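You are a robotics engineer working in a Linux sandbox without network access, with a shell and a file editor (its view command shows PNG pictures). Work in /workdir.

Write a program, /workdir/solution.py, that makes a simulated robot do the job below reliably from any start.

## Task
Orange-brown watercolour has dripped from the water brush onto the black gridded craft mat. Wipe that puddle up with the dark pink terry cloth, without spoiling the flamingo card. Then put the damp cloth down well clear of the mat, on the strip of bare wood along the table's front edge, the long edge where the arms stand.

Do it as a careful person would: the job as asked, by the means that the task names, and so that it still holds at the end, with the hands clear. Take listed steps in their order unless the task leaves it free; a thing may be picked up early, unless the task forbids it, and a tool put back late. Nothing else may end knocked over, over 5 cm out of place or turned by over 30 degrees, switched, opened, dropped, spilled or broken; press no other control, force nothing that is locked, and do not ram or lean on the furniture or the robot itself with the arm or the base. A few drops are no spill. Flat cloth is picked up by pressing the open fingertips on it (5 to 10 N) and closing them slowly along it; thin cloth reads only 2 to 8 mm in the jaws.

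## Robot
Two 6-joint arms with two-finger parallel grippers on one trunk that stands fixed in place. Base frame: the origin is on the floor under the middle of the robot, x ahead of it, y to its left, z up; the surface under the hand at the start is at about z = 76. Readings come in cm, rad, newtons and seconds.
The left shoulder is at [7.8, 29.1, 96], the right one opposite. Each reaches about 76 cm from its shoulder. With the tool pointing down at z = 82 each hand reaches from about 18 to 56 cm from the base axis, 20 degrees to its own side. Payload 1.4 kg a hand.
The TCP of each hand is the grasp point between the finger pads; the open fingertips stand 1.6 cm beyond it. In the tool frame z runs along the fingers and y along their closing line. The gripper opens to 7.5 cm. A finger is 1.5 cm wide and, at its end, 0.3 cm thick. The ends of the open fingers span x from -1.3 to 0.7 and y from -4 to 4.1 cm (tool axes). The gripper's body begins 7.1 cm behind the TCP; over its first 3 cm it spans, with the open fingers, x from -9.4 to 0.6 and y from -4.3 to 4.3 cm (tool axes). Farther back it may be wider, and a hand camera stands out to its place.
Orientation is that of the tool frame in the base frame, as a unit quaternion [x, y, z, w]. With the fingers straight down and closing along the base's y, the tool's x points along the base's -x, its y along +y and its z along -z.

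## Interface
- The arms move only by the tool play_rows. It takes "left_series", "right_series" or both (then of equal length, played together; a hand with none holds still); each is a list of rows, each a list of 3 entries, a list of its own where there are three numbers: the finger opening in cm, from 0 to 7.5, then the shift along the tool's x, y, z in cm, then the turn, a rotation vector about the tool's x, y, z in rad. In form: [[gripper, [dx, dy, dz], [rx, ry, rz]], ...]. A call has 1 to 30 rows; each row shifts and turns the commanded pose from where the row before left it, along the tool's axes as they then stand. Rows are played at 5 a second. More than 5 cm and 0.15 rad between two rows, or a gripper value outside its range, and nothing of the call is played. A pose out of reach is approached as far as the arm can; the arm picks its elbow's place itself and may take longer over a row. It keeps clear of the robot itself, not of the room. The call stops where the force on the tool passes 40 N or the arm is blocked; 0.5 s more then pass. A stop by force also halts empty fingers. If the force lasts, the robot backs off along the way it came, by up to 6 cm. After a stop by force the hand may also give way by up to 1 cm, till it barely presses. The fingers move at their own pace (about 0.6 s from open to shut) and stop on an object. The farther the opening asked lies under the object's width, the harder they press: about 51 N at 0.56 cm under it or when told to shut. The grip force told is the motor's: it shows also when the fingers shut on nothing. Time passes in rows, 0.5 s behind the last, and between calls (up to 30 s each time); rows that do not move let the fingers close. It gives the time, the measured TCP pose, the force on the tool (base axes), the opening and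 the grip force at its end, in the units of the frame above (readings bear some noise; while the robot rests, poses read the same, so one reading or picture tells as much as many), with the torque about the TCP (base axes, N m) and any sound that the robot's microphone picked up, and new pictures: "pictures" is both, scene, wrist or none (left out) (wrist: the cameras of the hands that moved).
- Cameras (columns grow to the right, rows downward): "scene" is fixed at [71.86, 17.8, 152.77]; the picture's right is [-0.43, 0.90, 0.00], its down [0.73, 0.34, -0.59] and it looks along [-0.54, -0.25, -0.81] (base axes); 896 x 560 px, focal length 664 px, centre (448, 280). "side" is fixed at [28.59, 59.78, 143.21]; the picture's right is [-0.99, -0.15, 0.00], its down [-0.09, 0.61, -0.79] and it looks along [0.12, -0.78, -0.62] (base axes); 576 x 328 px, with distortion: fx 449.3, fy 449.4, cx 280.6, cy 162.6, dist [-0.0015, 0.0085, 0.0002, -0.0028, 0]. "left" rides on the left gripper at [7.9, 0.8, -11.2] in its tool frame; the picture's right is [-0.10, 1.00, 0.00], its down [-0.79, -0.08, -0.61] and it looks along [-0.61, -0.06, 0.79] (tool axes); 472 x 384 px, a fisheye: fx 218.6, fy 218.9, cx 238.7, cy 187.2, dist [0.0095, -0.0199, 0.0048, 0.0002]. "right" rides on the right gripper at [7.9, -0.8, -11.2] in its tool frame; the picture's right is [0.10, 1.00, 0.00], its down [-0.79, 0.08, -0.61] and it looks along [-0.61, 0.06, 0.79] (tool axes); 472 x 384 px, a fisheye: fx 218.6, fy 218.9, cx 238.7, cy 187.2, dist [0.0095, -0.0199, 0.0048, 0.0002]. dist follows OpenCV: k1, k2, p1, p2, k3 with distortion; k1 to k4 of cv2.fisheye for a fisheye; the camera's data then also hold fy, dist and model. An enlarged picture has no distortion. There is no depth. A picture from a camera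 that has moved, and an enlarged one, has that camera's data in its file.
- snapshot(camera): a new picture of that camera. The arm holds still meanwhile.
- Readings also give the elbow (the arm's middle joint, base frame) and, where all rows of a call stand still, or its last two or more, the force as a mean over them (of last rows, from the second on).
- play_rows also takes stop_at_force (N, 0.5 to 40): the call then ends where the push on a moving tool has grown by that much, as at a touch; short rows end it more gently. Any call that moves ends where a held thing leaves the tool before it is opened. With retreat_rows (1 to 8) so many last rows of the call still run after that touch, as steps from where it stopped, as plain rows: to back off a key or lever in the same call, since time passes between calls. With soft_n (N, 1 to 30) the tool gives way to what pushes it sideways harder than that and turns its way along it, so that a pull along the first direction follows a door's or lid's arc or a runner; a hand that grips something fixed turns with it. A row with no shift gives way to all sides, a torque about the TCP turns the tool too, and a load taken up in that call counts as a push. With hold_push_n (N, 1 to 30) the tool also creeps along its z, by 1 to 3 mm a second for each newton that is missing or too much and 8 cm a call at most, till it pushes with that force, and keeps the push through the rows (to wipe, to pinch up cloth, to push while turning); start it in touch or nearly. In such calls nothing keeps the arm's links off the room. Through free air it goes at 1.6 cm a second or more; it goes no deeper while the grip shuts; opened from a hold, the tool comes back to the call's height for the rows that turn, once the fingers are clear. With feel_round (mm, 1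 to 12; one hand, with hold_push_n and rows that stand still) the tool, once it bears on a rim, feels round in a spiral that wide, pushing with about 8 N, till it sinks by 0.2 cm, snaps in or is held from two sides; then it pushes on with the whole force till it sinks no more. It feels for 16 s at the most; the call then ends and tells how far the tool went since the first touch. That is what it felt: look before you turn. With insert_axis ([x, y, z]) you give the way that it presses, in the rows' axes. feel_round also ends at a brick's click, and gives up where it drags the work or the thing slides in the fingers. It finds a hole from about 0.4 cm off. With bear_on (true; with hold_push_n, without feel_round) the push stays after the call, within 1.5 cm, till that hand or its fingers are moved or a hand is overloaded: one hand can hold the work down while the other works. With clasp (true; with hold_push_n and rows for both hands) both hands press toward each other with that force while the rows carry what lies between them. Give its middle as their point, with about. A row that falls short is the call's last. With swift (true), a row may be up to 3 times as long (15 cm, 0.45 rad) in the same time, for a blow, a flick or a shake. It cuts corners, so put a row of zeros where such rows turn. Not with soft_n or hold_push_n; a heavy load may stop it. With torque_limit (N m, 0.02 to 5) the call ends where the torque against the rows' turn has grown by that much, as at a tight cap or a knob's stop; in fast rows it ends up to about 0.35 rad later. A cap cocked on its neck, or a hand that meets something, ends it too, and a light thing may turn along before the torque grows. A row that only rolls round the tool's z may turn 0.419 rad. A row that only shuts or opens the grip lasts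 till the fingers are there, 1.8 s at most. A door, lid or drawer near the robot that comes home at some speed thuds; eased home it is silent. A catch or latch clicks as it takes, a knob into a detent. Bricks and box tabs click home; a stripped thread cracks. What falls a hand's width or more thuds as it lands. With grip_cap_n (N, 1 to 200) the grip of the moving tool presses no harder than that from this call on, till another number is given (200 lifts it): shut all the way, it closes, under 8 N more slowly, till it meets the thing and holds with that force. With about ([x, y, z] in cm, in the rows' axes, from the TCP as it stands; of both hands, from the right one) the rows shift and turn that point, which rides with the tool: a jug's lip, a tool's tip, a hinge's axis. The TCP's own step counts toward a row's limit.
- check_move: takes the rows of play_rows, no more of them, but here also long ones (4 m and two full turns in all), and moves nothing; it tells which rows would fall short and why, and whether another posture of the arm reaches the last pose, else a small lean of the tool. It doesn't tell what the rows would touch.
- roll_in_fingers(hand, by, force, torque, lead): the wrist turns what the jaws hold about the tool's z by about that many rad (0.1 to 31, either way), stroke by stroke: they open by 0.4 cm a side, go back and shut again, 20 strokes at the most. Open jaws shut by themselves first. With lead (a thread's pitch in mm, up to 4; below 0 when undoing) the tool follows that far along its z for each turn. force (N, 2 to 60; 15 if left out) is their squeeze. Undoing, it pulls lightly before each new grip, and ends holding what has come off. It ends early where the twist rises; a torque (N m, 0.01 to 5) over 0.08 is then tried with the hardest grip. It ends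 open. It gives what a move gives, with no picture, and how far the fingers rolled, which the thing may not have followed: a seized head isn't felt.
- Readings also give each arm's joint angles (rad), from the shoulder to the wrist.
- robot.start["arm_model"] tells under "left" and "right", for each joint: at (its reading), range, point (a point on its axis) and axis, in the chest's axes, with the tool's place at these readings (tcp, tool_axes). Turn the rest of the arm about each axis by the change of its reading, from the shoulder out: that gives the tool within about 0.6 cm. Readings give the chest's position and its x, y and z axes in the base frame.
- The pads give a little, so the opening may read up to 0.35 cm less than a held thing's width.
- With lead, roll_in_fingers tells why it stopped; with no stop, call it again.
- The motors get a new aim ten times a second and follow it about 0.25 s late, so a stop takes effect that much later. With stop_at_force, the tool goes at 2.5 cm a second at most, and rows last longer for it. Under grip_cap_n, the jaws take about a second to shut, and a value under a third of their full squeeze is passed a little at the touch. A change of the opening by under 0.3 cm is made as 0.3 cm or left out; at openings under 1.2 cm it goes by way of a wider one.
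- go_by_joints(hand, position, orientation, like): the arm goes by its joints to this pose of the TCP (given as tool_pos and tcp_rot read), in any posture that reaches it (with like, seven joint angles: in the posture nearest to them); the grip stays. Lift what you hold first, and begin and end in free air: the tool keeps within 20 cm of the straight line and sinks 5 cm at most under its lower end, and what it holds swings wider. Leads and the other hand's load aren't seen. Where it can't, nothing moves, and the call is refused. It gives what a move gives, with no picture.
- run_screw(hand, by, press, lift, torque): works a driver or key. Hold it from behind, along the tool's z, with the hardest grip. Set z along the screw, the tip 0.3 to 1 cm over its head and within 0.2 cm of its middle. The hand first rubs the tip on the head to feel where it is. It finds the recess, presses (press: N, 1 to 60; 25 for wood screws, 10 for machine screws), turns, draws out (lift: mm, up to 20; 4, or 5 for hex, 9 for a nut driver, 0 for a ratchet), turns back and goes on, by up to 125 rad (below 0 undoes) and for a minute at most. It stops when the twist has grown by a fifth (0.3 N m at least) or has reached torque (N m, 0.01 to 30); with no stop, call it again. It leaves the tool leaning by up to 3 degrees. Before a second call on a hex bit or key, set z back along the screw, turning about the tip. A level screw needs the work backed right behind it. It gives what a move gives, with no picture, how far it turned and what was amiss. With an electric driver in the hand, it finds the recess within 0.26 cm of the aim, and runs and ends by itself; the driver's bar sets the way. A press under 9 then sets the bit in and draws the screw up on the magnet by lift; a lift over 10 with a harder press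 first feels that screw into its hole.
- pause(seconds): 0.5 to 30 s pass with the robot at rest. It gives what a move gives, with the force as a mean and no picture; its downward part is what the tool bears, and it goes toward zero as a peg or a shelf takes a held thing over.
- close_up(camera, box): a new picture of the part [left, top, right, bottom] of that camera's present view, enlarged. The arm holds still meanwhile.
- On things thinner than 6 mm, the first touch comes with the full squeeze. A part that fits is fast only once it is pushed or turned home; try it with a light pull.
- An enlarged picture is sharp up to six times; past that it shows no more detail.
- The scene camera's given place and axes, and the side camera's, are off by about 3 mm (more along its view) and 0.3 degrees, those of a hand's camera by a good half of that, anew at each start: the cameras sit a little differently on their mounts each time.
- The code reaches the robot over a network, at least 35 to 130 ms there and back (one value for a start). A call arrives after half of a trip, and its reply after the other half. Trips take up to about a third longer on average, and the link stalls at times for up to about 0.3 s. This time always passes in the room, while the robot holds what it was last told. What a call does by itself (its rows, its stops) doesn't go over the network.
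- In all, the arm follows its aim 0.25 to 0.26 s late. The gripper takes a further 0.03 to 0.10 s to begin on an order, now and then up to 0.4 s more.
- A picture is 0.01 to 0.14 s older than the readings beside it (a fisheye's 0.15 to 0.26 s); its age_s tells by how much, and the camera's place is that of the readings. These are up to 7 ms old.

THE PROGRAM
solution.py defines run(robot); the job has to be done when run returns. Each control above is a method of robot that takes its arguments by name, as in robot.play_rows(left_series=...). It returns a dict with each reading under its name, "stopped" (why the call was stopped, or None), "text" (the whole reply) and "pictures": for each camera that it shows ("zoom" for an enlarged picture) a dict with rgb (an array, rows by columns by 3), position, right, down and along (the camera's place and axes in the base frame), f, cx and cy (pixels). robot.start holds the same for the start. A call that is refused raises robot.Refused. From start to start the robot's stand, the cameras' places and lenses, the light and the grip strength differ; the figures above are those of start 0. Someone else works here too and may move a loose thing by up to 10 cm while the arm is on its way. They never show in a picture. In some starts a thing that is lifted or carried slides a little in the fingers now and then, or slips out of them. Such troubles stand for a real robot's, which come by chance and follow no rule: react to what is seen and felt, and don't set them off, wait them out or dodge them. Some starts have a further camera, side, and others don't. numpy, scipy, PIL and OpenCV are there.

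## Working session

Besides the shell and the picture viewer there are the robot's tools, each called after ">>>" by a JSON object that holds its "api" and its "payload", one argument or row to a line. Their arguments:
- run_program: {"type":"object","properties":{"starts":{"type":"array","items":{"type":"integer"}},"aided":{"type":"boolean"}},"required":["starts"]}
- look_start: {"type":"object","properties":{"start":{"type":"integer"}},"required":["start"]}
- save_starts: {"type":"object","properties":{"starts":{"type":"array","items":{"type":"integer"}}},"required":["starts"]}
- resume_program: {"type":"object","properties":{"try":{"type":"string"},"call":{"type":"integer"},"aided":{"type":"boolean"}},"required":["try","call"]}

Start 0 reads:
t: 0.0
left_tool_pos: [29.58, 15.72, 99.23]
left_tcp_rot: [0.001, 1.0, 0.002, 0.003]
left_wrist_force: [0.1, -0.4, -0.4]
left_moment: [0.01, 0.0, 0.02]
left_opening: 7.51
left_grasp_force: 0.1
left_joint angles: [0.475, 0.159, 0.0, 1.604, 1.375, 1.576, 0.473]
left_elbow: [11.51, 27.21, 122.1]
right_tool_pos: [30.4, -13.68, 97.29]
right_tcp_rot: [-0.001, 1.0, 0.004, 0.001]
right_wrist_force: [0.1, 0.3, 0.2]
right_moment: [0.0, 0.01, -0.03]
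right_opening: 7.51
right_grasp_force: 0.0
right_joint angles: [0.513, 0.222, 0.0, 1.607, 1.309, 1.566, 0.511]
right_elbow: [12.82, -26.19, 121.8]
chest position: [0.01, 0.01, 95.98]
chest axes: [[1.0, -0.0002, 0.0], [0.0002, 1.0, 0.0], [0.0, 0.0, 1.0]]
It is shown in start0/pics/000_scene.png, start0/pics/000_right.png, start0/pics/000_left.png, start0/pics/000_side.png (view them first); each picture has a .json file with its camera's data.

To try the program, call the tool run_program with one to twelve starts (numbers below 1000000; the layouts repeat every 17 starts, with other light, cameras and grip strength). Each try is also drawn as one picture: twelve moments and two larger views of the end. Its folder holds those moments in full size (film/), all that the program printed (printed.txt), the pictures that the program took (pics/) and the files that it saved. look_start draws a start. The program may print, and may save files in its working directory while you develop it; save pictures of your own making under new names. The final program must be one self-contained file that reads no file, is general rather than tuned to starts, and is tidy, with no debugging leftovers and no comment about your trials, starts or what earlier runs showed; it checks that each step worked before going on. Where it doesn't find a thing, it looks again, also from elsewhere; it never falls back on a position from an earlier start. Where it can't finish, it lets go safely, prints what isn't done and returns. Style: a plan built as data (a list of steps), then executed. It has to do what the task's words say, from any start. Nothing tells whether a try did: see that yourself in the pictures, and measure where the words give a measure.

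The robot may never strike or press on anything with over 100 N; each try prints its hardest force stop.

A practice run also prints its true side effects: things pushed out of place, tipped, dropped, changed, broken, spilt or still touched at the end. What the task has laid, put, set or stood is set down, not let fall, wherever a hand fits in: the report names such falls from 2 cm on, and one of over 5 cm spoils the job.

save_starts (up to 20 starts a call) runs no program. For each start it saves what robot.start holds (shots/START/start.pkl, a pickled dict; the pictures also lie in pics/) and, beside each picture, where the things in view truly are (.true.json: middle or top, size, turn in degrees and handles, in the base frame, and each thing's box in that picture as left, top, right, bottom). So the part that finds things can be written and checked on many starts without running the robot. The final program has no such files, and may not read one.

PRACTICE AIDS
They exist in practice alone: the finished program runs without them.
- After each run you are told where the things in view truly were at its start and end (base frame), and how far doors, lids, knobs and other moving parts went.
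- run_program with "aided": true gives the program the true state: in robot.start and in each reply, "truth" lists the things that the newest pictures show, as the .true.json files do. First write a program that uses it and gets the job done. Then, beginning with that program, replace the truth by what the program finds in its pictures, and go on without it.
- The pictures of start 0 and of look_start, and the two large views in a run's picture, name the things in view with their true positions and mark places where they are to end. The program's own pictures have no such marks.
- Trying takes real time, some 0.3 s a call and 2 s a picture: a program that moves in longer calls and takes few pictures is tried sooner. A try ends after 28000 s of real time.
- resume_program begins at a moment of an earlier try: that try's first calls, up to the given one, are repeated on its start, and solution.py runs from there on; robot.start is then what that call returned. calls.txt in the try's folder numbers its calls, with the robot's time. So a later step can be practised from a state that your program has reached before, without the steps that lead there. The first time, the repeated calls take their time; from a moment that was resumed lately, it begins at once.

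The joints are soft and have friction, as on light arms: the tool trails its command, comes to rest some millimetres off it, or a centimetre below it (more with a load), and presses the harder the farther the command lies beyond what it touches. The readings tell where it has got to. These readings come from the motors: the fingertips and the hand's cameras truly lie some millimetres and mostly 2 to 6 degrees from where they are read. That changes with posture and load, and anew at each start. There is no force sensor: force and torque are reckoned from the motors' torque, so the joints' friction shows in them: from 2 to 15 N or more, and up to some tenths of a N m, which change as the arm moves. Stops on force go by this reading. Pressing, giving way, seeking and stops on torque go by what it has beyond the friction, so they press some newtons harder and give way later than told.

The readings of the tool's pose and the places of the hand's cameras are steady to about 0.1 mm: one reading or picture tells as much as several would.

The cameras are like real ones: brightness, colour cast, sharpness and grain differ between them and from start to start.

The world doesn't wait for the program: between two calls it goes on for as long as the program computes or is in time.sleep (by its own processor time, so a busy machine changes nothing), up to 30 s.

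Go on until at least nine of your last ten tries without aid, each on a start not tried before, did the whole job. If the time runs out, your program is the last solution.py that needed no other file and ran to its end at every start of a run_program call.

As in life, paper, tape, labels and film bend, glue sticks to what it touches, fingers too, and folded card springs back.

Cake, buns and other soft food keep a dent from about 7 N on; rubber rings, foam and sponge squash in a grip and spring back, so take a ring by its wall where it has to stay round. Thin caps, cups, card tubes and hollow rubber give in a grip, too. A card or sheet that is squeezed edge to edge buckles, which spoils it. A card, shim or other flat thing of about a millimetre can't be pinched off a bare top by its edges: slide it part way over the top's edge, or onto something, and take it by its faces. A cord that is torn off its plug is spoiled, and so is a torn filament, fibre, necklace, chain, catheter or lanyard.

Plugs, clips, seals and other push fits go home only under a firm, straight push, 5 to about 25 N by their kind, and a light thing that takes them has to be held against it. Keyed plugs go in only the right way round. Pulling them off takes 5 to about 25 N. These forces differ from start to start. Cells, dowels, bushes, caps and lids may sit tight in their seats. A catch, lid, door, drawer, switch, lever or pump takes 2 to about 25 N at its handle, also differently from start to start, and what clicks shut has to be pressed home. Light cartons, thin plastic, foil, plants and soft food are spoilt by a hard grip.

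```bash
cd /workdir; ls -laR . | head -50; cat start0/pics/*.json; nproc; free -g; python3 -c "import cv2, numpy, scipy; print(cv2.__version__, numpy.__version__, scipy.__version__)"
```

```text
.:
total 16
drwxr-xr-x  4 agent agent 4096 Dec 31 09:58 .
drwxr-xr-x 22 root  root  4096 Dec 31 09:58 ..
drwxr-xr-x  2 agent agent 4096 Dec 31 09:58 pics
drwxr-xr-x  3 agent agent 4096 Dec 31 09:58 start0

./pics:
total 8
drwxr-xr-x 2 agent agent 4096 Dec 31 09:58 .
drwxr-xr-x 4 agent agent 4096 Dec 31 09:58 ..

./start0:
total 12
drwxr-xr-x 3 agent agent 4096 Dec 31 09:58 .
drwxr-xr-x 4 agent agent 4096 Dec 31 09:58 ..
drwxr-xr-x 2 agent agent 4096 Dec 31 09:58 pics

./start0/pics:
total 1660
drwxr-xr-x 2 agent agent   4096 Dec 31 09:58 .
drwxr-xr-x 3 agent agent   4096 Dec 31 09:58 ..
-rw-r--r-- 1 agent agent    269 Jan  1  1970 000_left.json
-rw-r--r-- 1 agent agent 223810 Jan  1  1970 000_left.png
-rw-r--r-- 1 agent agent    270 Jan  1  1970 000_right.json
-rw-r--r-- 1 agent agent 256663 Jan  1  1970 000_right.png
-rw-r--r-- 1 agent agent    195 Jan  1  1970 000_scene.json
-rw-r--r-- 1 agent agent 923386 Jan  1  1970 000_scene.png
-rw-r--r-- 1 agent agent    276 Jan  1  1970 000_side.json
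-rw-r--r-- 1 agent agent 265506 Jan  1  1970 000_side.png
{"position": [21.57, 16.5, 110.49], "right": [0.0996, 0.995, 0.0038], "down": [0.783, -0.0808, 0.6168], "along": [0.614, -0.0585, -0.7871], "f": 218.6, "cx": 238.7, "cy": 187.2, "fy": 218.9, "dist": [0.0095, -0.0199, 0.0048, 0.0002], "model": "fisheye", "age_s": 0.234}{"position": [22.48, -14.55, 108.52], "right": [-0.098, 0.9952, 0.0062], "down": [0.786, 0.0736, 0.6138], "along": [0.6104, 0.065, -0.7894], "f": 218.6, "cx": 238.7, "cy": 187.2, "fy": 218.9, "dist": [0.0095, -0.0199, 0.0048, 0.0002], "model": "fisheye", "age_s": 0.185}{"position": [71.86, 17.8, 152.77], "right": [-0.4281, 0.9037, 0.0], "down": [0.7277, 0.3447, -0.5929], "along": [-0.5359, -0.2538, -0.8052], "f": 663.5, "cx": 448.0, "cy": 280.0, "age_s": 0.077}{"position": [28.59, 59.78, 143.21], "right": [-0.9881, -0.1537, 0.0], "down": [-0.0946, 0.6081, -0.7882], "along": [0.1212, -0.7788, -0.6154], "f": 449.3, "cx": 280.6, "cy": 162.6, "fy": 449.4, "dist": [-0.0015, 0.0085, 0.0002, -0.0028, 0], "model": "radial", "age_s": 0.108}2
               total        used        free      shared  buff/cache   available
Mem:               3           0           3           0           0           3
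Swap:              0           0           0
4.12.0 2.3.5 1.16.1
```

View /workdir/start0/pics/000_scene.png

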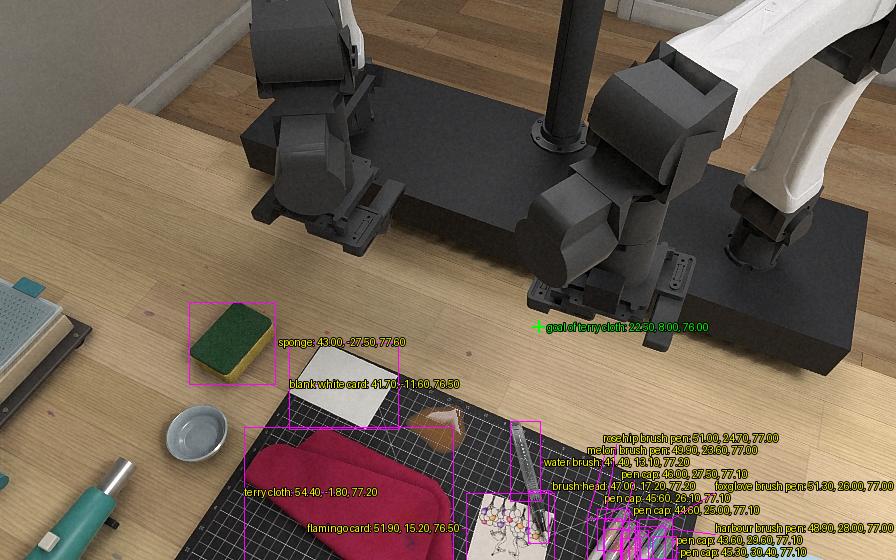

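View /workdir/start0/pics/000_right.png

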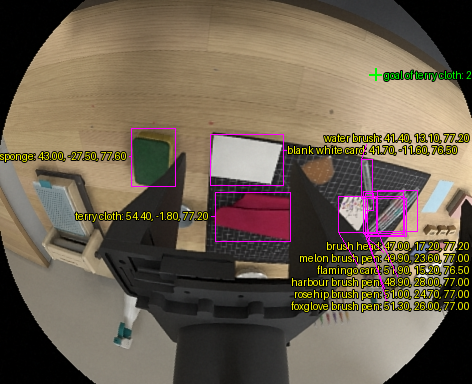

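View /workdir/start0/pics/000_left.png

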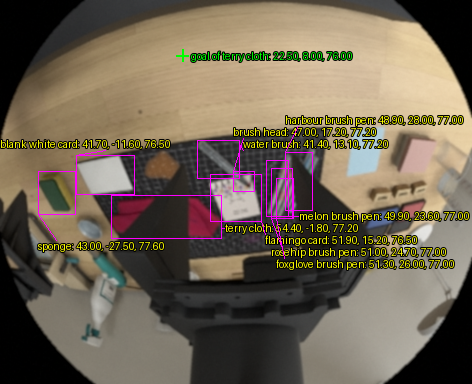

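View /workdir/start0/pics/000_side.png

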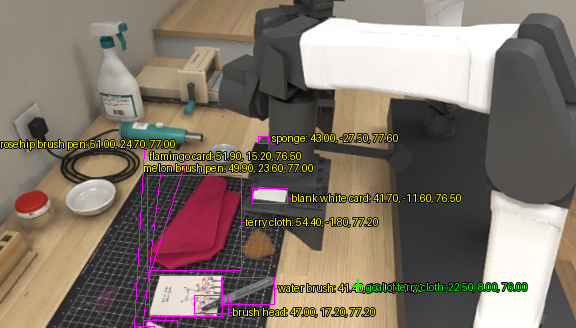

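>>> {"api": "save_starts", "payload": {
  "starts": [0,1,2,3,4,5,6,7,8,9,10,11,12,13,14,15,16]
}}

```text
shots/0: start.pkl, pics/000_scene.true.json, pics/000_right.true.json, pics/000_left.true.json, pics/000_side.true.json
shots/1: start.pkl, pics/000_scene.true.json, pics/000_right.true.json, pics/000_left.true.json, pics/000_side.true.json
shots/2: start.pkl, pics/000_scene.true.json, pics/000_right.true.json, pics/000_left.true.json, pics/000_side.true.json
shots/3: start.pkl, pics/000_scene.true.json, pics/000_right.true.json, pics/000_left.true.json, pics/000_side.true.json
shots/4: start.pkl, pics/000_scene.true.json, pics/000_right.true.json, pics/000_left.true.json, pics/000_side.true.json
shots/5: start.pkl, pics/000_scene.true.json, pics/000_right.true.json, pics/000_left.true.json, pics/000_side.true.json
shots/6: start.pkl, pics/000_scene.true.json, pics/000_right.true.json, pics/000_left.true.json, pics/000_side.true.json
shots/7: start.pkl, pics/000_scene.true.json, pics/000_right.true.json, pics/000_left.true.json, pics/000_side.true.json
shots/8: start.pkl, pics/000_scene.true.json, pics/000_right.true.json, pics/000_left.true.json, pics/000_side.true.json
shots/9: start.pkl, pics/000_scene.true.json, pics/000_right.true.json, pics/000_left.true.json, pics/000_side.true.json
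shots/10: start.pkl, pics/000_scene.true.json, pics/000_right.true.json, pics/000_left.true.json, pics/000_side.true.json
shots/11: start.pkl, pics/000_scene.true.json, pics/000_right.true.json, pics/000_left.true.json, pics/000_side.true.json
shots/12: start.pkl, pics/000_scene.true.json, pics/000_right.true.json, pics/000_left.true.json, pics/000_side.true.json
shots/13: start.pkl, pics/000_scene.true.json, pics/000_right.true.json, pics/000_left.true.json, pics/000_side.true.json
shots/14: start.pkl, pics/000_scene.true.json, pics/000_right.true.json, pics/000_left.true.json, pics/000_side.true.json
shots/15: start.pkl, pics/000_scene.true.json, pics/000_right.true.json, pics/000_left.true.json, pics/000_side.true.json
shots/16: start.pkl, pics/000_scene.true.json, pics/000_right.true.json, pics/000_left.true.json, pics/000_side.true.json
```

```bash
cd /workdir; ls -R shots/0 shots/1; cat shots/0/pics/000_scene.true.json; echo; python3 -c "
import pickle
s=pickle.load(open('shots/0/start.pkl','rb'))
for k,v in s.items():
    if k=='pictures':
        for c,p in v.items(): print(c,{a:(b if a!='rgb' else b.shape) for a,b in p.items()})
    else: print(k,repr(v))
"
```

```text
shots/0:
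pics
start.pkl

shots/0/pics:
000_left.json
000_left.png
000_left.true.json
000_right.json
000_right.png
000_right.true.json
000_scene.json
000_scene.png
000_scene.true.json
000_side.json
000_side.png
000_side.true.json

shots/1:
pics
start.pkl

shots/1/pics:
000_left.json
000_left.png
000_left.true.json
000_right.json
000_right.png
000_right.true.json
000_scene.json
000_scene.png
000_scene.true.json
000_side.json
000_side.png
000_side.true.json
{"time_s": 0.0, "things": [{"name": "terry cloth", "centre": [54.4, -1.8, 77.2], "corners": [[61.6, 8.4, 77.0], [49.8, 7.1, 77.2], [48.2, -10.3, 77.2], [57.4, -15.4, 77.1]], "top_z": 78.2, "own_corners": [[55.6, 7.7, 76.8], [52.9, -6.9, 76.8], [53.1, -15.2, 77.2], [50.5, 5.9, 78.1]], "lies_open": 0.52, "box": [244, 427, 453, 560]}, {"name": "table front strip", "top": [22.5, 8.0, 76.0], "size": [120.0, 23.0], "yaw": -90.0}, {"name": "blank white card", "centre": [41.7, -11.6, 76.5], "corners": [[45.7, -17.3, 76.5], [45.9, -6.0, 76.5], [37.7, -5.9, 76.5], [37.5, -17.2, 76.5]], "top_z": 76.5, "own_corners": [[37.5, -17.2, 76.5], [45.7, -17.3, 76.5], [45.9, -6.0, 76.5], [37.7, -5.9, 76.5]], "lies_open": 1.0, "box": [289, 343, 398, 429]}, {"name": "water brush", "centre": [41.4, 13.1, 77.2], "size": [1.4, 1.4, 9.6], "yaw": 147.0, "tilt": 90, "foot_top_z": [76.5, 77.9], "box": [510, 421, 540, 501]}, {"name": "sponge", "centre": [43.0, -27.5, 77.6], "corners": [[47.7, -24.9, 76.3], [38.8, -24.1, 76.3], [38.3, -30.1, 76.3], [47.2, -30.9, 77.7]], "top_z": 79.2, "box": [189, 302, 275, 384]}, {"name": "brush head", "centre": [47.0, 17.2, 77.2], "size": [1.5, 1.4, 5.7], "yaw": 151.0, "tilt": 90, "foot_top_z": [76.5, 78.0], "box": [528, 490, 548, 543]}, {"name": "pen cap", "centre": [44.6, 25.0, 77.1], "size": [1.3, 1.3, 4.9], "yaw": -103.0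, "tilt": 89, "foot_top_z": [76.2, 78.0], "box": [597, 509, 629, 550]}, {"name": "pen cap", "centre": [45.6, 26.1, 77.1], "size": [1.2, 1.2, 4.9], "yaw": 74.0, "tilt": 89, "foot_top_z": [76.2, 78.0], "box": [604, 521, 637, 560]}, {"name": "pen cap", "centre": [43.6, 29.6, 77.1], "size": [1.3, 1.3, 4.9], "yaw": -105.0, "tilt": 89, "foot_top_z": [76.2, 78.0], "box": [639, 519, 672, 559]}, {"name": "pen cap", "centre": [46.0, 27.5, 77.1], "size": [1.2, 1.2, 4.9], "yaw": -95.0, "tilt": 89, "foot_top_z": [76.4, 77.8], "box": [621, 530, 648, 560]}, {"name": "pen cap", "centre": [45.3, 30.4, 77.1], "size": [1.2, 1.2, 4.9], "yaw": 72.0, "tilt": 89, "foot_top_z": [76.2, 78.0], "box": [652, 536, 676, 559]}, {"name": "melon brush pen", "centre": [49.9, 23.6, 77.0], "size": [1.0, 1.0, 14.5], "yaw": -103.0, "tilt": 89, "foot_top_z": [76.3, 77.8], "box": [587, 518, 622, 560]}, {"name": "flamingo card", "centre": [51.9, 15.2, 76.5], "corners": [[58.0, 11.9, 76.5], [56.9, 20.0, 76.5], [45.7, 18.5, 76.5], [46.8, 10.4, 76.5]], "top_z": 76.5, "own_corners": [[45.7, 18.5, 76.5], [46.8, 10.4, 76.5], [58.0, 11.9, 76.5], [56.9, 20.0, 76.5]], "lies_open": 1.0, "box": [466, 493, 554, 560]}, {"name": "harbour brush pen", "centre": [48.9, 28.0, 77.0], "size": [1.0, 1.0, 14.5], "yaw": -105.0, "tilt": 89, "foot_top_z": [76.2, 77.8], "box": [635, 526, 665, 560]}, {"name": "rosehip brush pen", "centre": [51.0, 24.7, 77.0], "size": [1.0, 1.0, 14.5], "yaw": 74.0, "tilt": 89, "foot_top_z": [76.2, 77.8], "box": [603, 529, 629, 560]}, {"name": "foxglove brush pen", "centre": [51.3, 26.0, 77.0], "size": [1.0, 1.0, 14.5], "yaw": -95.0, "tilt": 89, "foot_top_z": [76.4, 77.7], "box": [620, 538, 640, 560]}]}
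stopped None
text 't: 0.0\nleft_tool_pos: [29.58, 15.72, 99.23]\nleft_tcp_rot: [0.001, 1.0, 0.002, 0.003]\nleft_wrist_force: [0.1, -0.4, -0.4]\nleft_moment: [0.01, 0.0, 0.02]\nleft_opening: 7.51\nleft_grasp_force: 0.1\nleft_joint angles: [0.475, 0.159, 0.0, 1.604, 1.375, 1.576, 0.473]\nleft_elbow: [11.51, 27.21, 122.1]\nright_tool_pos: [30.4, -13.68, 97.29]\nright_tcp_rot: [-0.001, 1.0, 0.004, 0.001]\nright_wrist_force: [0.1, 0.3, 0.2]\nright_moment: [0.0, 0.01, -0.03]\nright_opening: 7.51\nright_grasp_force: 0.0\nright_joint angles: [0.513, 0.222, 0.0, 1.607, 1.309, 1.566, 0.511]\nright_elbow: [12.82, -26.19, 121.8]\nchest position: [0.01, 0.01, 95.98]\nchest axes: [[1.0, -0.0002, 0.0], [0.0002, 1.0, 0.0], [0.0, 0.0, 1.0]]'
t 0.0
left_tool_pos [29.58, 15.72, 99.23]
left_tcp_rot [0.001, 1.0, 0.002, 0.003]
left_wrist_force [0.1, -0.4, -0.4]
left_moment [0.01, 0.0, 0.02]
left_opening 7.51
left_grasp_force 0.1
left_joint angles [0.475, 0.159, 0.0, 1.604, 1.375, 1.576, 0.473]
left_elbow [11.51, 27.21, 122.1]
right_tool_pos [30.4, -13.68, 97.29]
right_tcp_rot [-0.001, 1.0, 0.004, 0.001]
right_wrist_force [0.1, 0.3, 0.2]
right_moment [0.0, 0.01, -0.03]
right_opening 7.51
right_grasp_force 0.0
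right_joint angles [0.513, 0.222, 0.0, 1.607, 1.309, 1.566, 0.511]
right_elbow [12.82, -26.19, 121.8]
chest position [0.01, 0.01, 95.98]
chest axes [[1.0, -0.0002, 0.0], [0.0002, 1.0, 0.0], [0.0, 0.0, 1.0]]
scene {'position': array([ 71.86,  17.8 , 152.77]), 'right': array([-0.4281,  0.9037,  0.    ]), 'down': array([ 0.7277,  0.3447, -0.5929]), 'along': array([-0.5359, -0.2538, -0.8052]), 'f': 663.5, 'cx': 448.0, 'cy': 280.0, 'age_s': 0.077, 'rgb': (560, 896, 3)}
right {'position': array([ 22.48, -14.55, 108.52]), 'right': array([-0.098 ,  0.9952,  0.0062]), 'down': array([0.786 , 0.0736, 0.6138]), 'along': array([ 0.6104,  0.065 , -0.7894]), 'f': 218.6, 'cx': 238.7, 'cy': 187.2, 'fy': 218.9, 'dist': array([ 0.0095, -0.0199,  0.0048,  0.0002]), 'model': 'fisheye', 'age_s': 0.185, 'rgb': (384, 472, 3)}
left {'position': array([ 21.57,  16.5 , 110.49]), 'right': array([0.0996, 0.995 , 0.0038]), 'down': array([ 0.783 , -0.0808,  0.6168]), 'along': array([ 0.614 , -0.0585, -0.7871]), 'f': 218.6, 'cx': 238.7, 'cy': 187.2, 'fy': 218.9, 'dist': array([ 0.0095, -0.0199,  0.0048,  0.0002]), 'model': 'fisheye', 'age_s': 0.234, 'rgb': (384, 472, 3)}
side {'position': array([ 28.59,  59.78, 143.21]), 'right': array([-0.9881, -0.1537,  0.    ]), 'down': array([-0.0946,  0.6081, -0.7882]), 'along': array([ 0.1212, -0.7788, -0.6154]), 'f': 449.3, 'cx': 280.6, 'cy': 162.6, 'fy': 449.4, 'dist': array([-0.0015,  0.0085,  0.0002, -0.0028,  0.    ]), 'model': 'radial', 'age_s': 0.108, 'rgb': (328, 576, 3)}
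arm_model {'left': {'at': [0.47508, 0.15795, 0.0, 1.60466, 1.37567, 1.57673, 0.47368], 'range': [[-2.58309, 3.01942], [-1.53589, 2.05949], [0.0, 0.0], [0.03491, 3.05433], [-1.53589, 1.53589], [0.03491, 3.10669], [-2.05949, 2.05949]], 'point': [[6.0, 30.0, -4.09], [7.78, 29.08, 0.0], [7.78, 29.08, 0.0], [11.47, 27.18, 26.07], [33.87, 15.66, 27.29], [37.41, 13.84, 19.9], [33.92, 15.66, 16.36]], 'axis': [[0.0, 0.0, -1.0], [0.4574, 0.8892, 0.0], [0.0, 0.0, 0.0], [0.4574, 0.8892, 0.0], [0.4574, 0.8892, 0.0], [0.8892, -0.4574, 0.0033], [-0.0057, -0.0037, 1.0]], 'slides': [False, False, False, False, False, False, False], 'tcp': [29.59, 15.72, 3.24], 'tool_axes': [[-1.0, 0.0014, -0.0057], [0.0014, 1.0, 0.0037], [0.0057, 0.0037, -1.0]]}, 'right': {'at': [0.5133, 0.22113, 0.0, 1.60727, 1.309, 1.56521, 0.51208], 'range': [[-2.58309, 3.01942], [-1.53589, 2.05949], [0.0, 0.0], [0.03491, 3.05433], [-1.53589, 1.53589], [0.03491, 3.10669], [-2.05949, 2.05949]], 'point': [[6.0, -30.0, -4.09], [7.74, -29.02, 0.0], [7.74, -29.02, 0.0], [12.79, -26.17, 25.76], [34.76, -13.79, 25.32], [38.22, -11.83, 17.93], [34.79, -13.75, 14.39]], 'axis': [[0.0, 0.0, 1.0], [-0.4911, 0.8711, 0.0], [0.0, 0.0, 0.0], [-0.4911, 0.8711, 0.0], [-0.4911, 0.8711, 0.0], [-0.8711, -0.4911, -0.0042], [0.0009, 0.0069, -1.0]], 'slides': [False, False, False, False, False, False, False], 'tcp': [30.4, -13.66, 1.28], 'tool_axes': [[-1.0, -0.0013, -0.0009], [-0.0014, 1.0, 0.0069], [0.0009, 0.0069, -1.0]]}}
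```

```bash
cd /workdir; mkdir -p w; cat > w/mont.py <<'E'
import pickle,numpy as np,cv2,sys
def load(i): return pickle.load(open(f'/workdir/shots/{i}/start.pkl','rb'))
if __name__=='__main__':
  for g,ids in enumerate([range(0,6),range(6,12),range(12,17)]):
    ims=[]
    for i in ids:
        s=load(i); im=np.ascontiguousarray(s['pictures']['scene']['rgb'][:,:,::-1]); print(i,im.shape,list(s['pictures']),s['pictures']['scene']['position'],s['pictures']['scene']['along'],s['pictures']['scene']['f'],s['left_tool_pos'],s['right_tool_pos'],s['chest position'])
        im=cv2.resize(im,(896,560))
        cv2.putText(im,str(i),(10,30),0,1,(0,255,0),2); ims.append(im)
    while len(ims)<6: ims.append(ims[0]*0)
    cv2.imwrite(f'/workdir/w/m{g}.png',np.vstack([np.hstack(ims[k:k+2]) for k in (0,2,4)]))
E
python3 w/mont.py
```

```text
0 (560, 896, 3) ['scene', 'right', 'left', 'side'] [ 71.86  17.8  152.77] [-0.5359 -0.2538 -0.8052] 663.5 [29.58, 15.72, 99.23] [30.4, -13.68, 97.29] [0.01, 0.01, 95.98]
1 (560, 896, 3) ['scene', 'right', 'left', 'side'] [ 72.81 -11.66 153.8 ] [-0.5559  0.1125 -0.8236] 594.6 [31.76, 10.82, 94.05] [34.9, -18.38, 96.12] [0.01, 0.01, 96.0]
2 (560, 896, 3) ['scene', 'right', 'left', 'side'] [ 76.41  -7.58 154.77] [-0.5412  0.109  -0.8338] 595.5 [34.31, 19.21, 97.33] [31.52, -10.74, 96.26] [-0.0, 0.01, 96.0]
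3 (560, 896, 3) ['scene', 'right', 'left', 'side'] [ 72.48 -10.16 153.96] [-0.5512  0.1389 -0.8228] 603.3 [31.16, 12.11, 96.38] [35.35, -17.48, 94.07] [0.0, -0.01, 96.01]
4 (560, 896, 3) ['scene', 'right', 'left', 'side'] [ 27.9  -65.17 140.05] [ 0.1392  0.7928 -0.5934] 769.3 [26.34, 6.72, 100.82] [29.56, -15.44, 97.75] [0.0, -0.02, 96.01]
5 (560, 896, 3) ['scene', 'right', 'left', 'side'] [ 75.86  18.68 152.74] [-0.5254 -0.2672 -0.8078] 667.7 [36.1, 15.54, 93.99] [29.38, -15.58, 102.04] [0.0, 0.02, 95.98]
6 (560, 896, 3) ['scene', 'right', 'left', 'side'] [ 69.18 -13.16 155.18] [-0.4929  0.2312 -0.8388] 620.0 [34.35, 19.52, 94.06] [29.41, -15.37, 102.31] [-0.0, -0.0, 95.99]
7 (560, 896, 3) ['scene', 'right', 'left', 'side'] [ 70.81  -1.36 155.88] [-0.5356 -0.0437 -0.8433] 599.5 [32.01, 9.3, 94.11] [29.91, -14.74, 98.43] [0.01, -0.01, 96.0]
8 (560, 896, 3) ['scene', 'right', 'left', 'side'] [ 62.05  93.11 145.95] [-0.2585 -0.8288 -0.4963] 769.3 [29.2, 16.39, 98.07] [35.07, -17.93, 94.04] [-0.01, 0.0, 96.0]
9 (560, 896, 3) ['scene', 'right', 'left', 'side'] [ 65.72  23.95 155.23] [-0.4561 -0.3329 -0.8253] 728.9 [35.59, 17.23, 94.12] [36.7, -14.15, 94.06] [-0.01, -0.0, 96.0]
10 (560, 896, 3) ['scene', 'right', 'left', 'side'] [ 12.97 -65.86 135.45] [ 0.1727  0.8309 -0.5289] 769.3 [32.17, 9.51, 96.22] [29.69, -15.13, 98.14] [-0.0, -0.0, 95.99]
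11 (560, 896, 3) ['scene', 'right', 'left', 'side'] [ 11.51 -92.05 153.08] [ 0.173   0.8374 -0.5184] 769.3 [35.82, 16.74, 94.1] [29.71, -15.16, 99.38] [0.0, 0.01, 96.01]
12 (560, 896, 3) ['scene', 'right', 'left', 'side'] [ 49.9  -64.26 131.85] [-0.2501  0.7927 -0.5559] 769.3 [31.16, 12.23, 98.15] [29.77, -15.02, 99.42] [0.0, -0.01, 96.0]
13 (560, 896, 3) ['scene', 'right', 'left', 'side'] [ 75.78  19.56 153.25] [-0.5204 -0.2765 -0.8079] 677.8 [35.49, 17.74, 94.1] [36.64, -14.72, 94.1] [0.0, -0.01, 96.0]
14 (560, 896, 3) ['scene', 'right', 'left', 'side'] [ 29.55 -86.12 164.  ] [ 0.0203  0.7717 -0.6357] 769.3 [35.79, 16.98, 94.14] [36.28, -15.4, 94.08] [-0.0, -0.01, 96.0]
15 (560, 896, 3) ['scene', 'right', 'left', 'side'] [ 72.83 -31.05 148.47] [-0.4804  0.4263 -0.7665] 709.0 [37.01, 13.7, 94.15] [25.99, -7.98, 101.63] [-0.01, -0.01, 96.0]
16 (560, 896, 3) ['scene', 'right', 'left', 'side'] [ 40.88 -59.88 135.63] [-0.0969  0.8046 -0.5858] 769.3 [35.23, 17.7, 94.11] [31.91, -9.44, 94.06] [-0.0, 0.0, 96.01]
```

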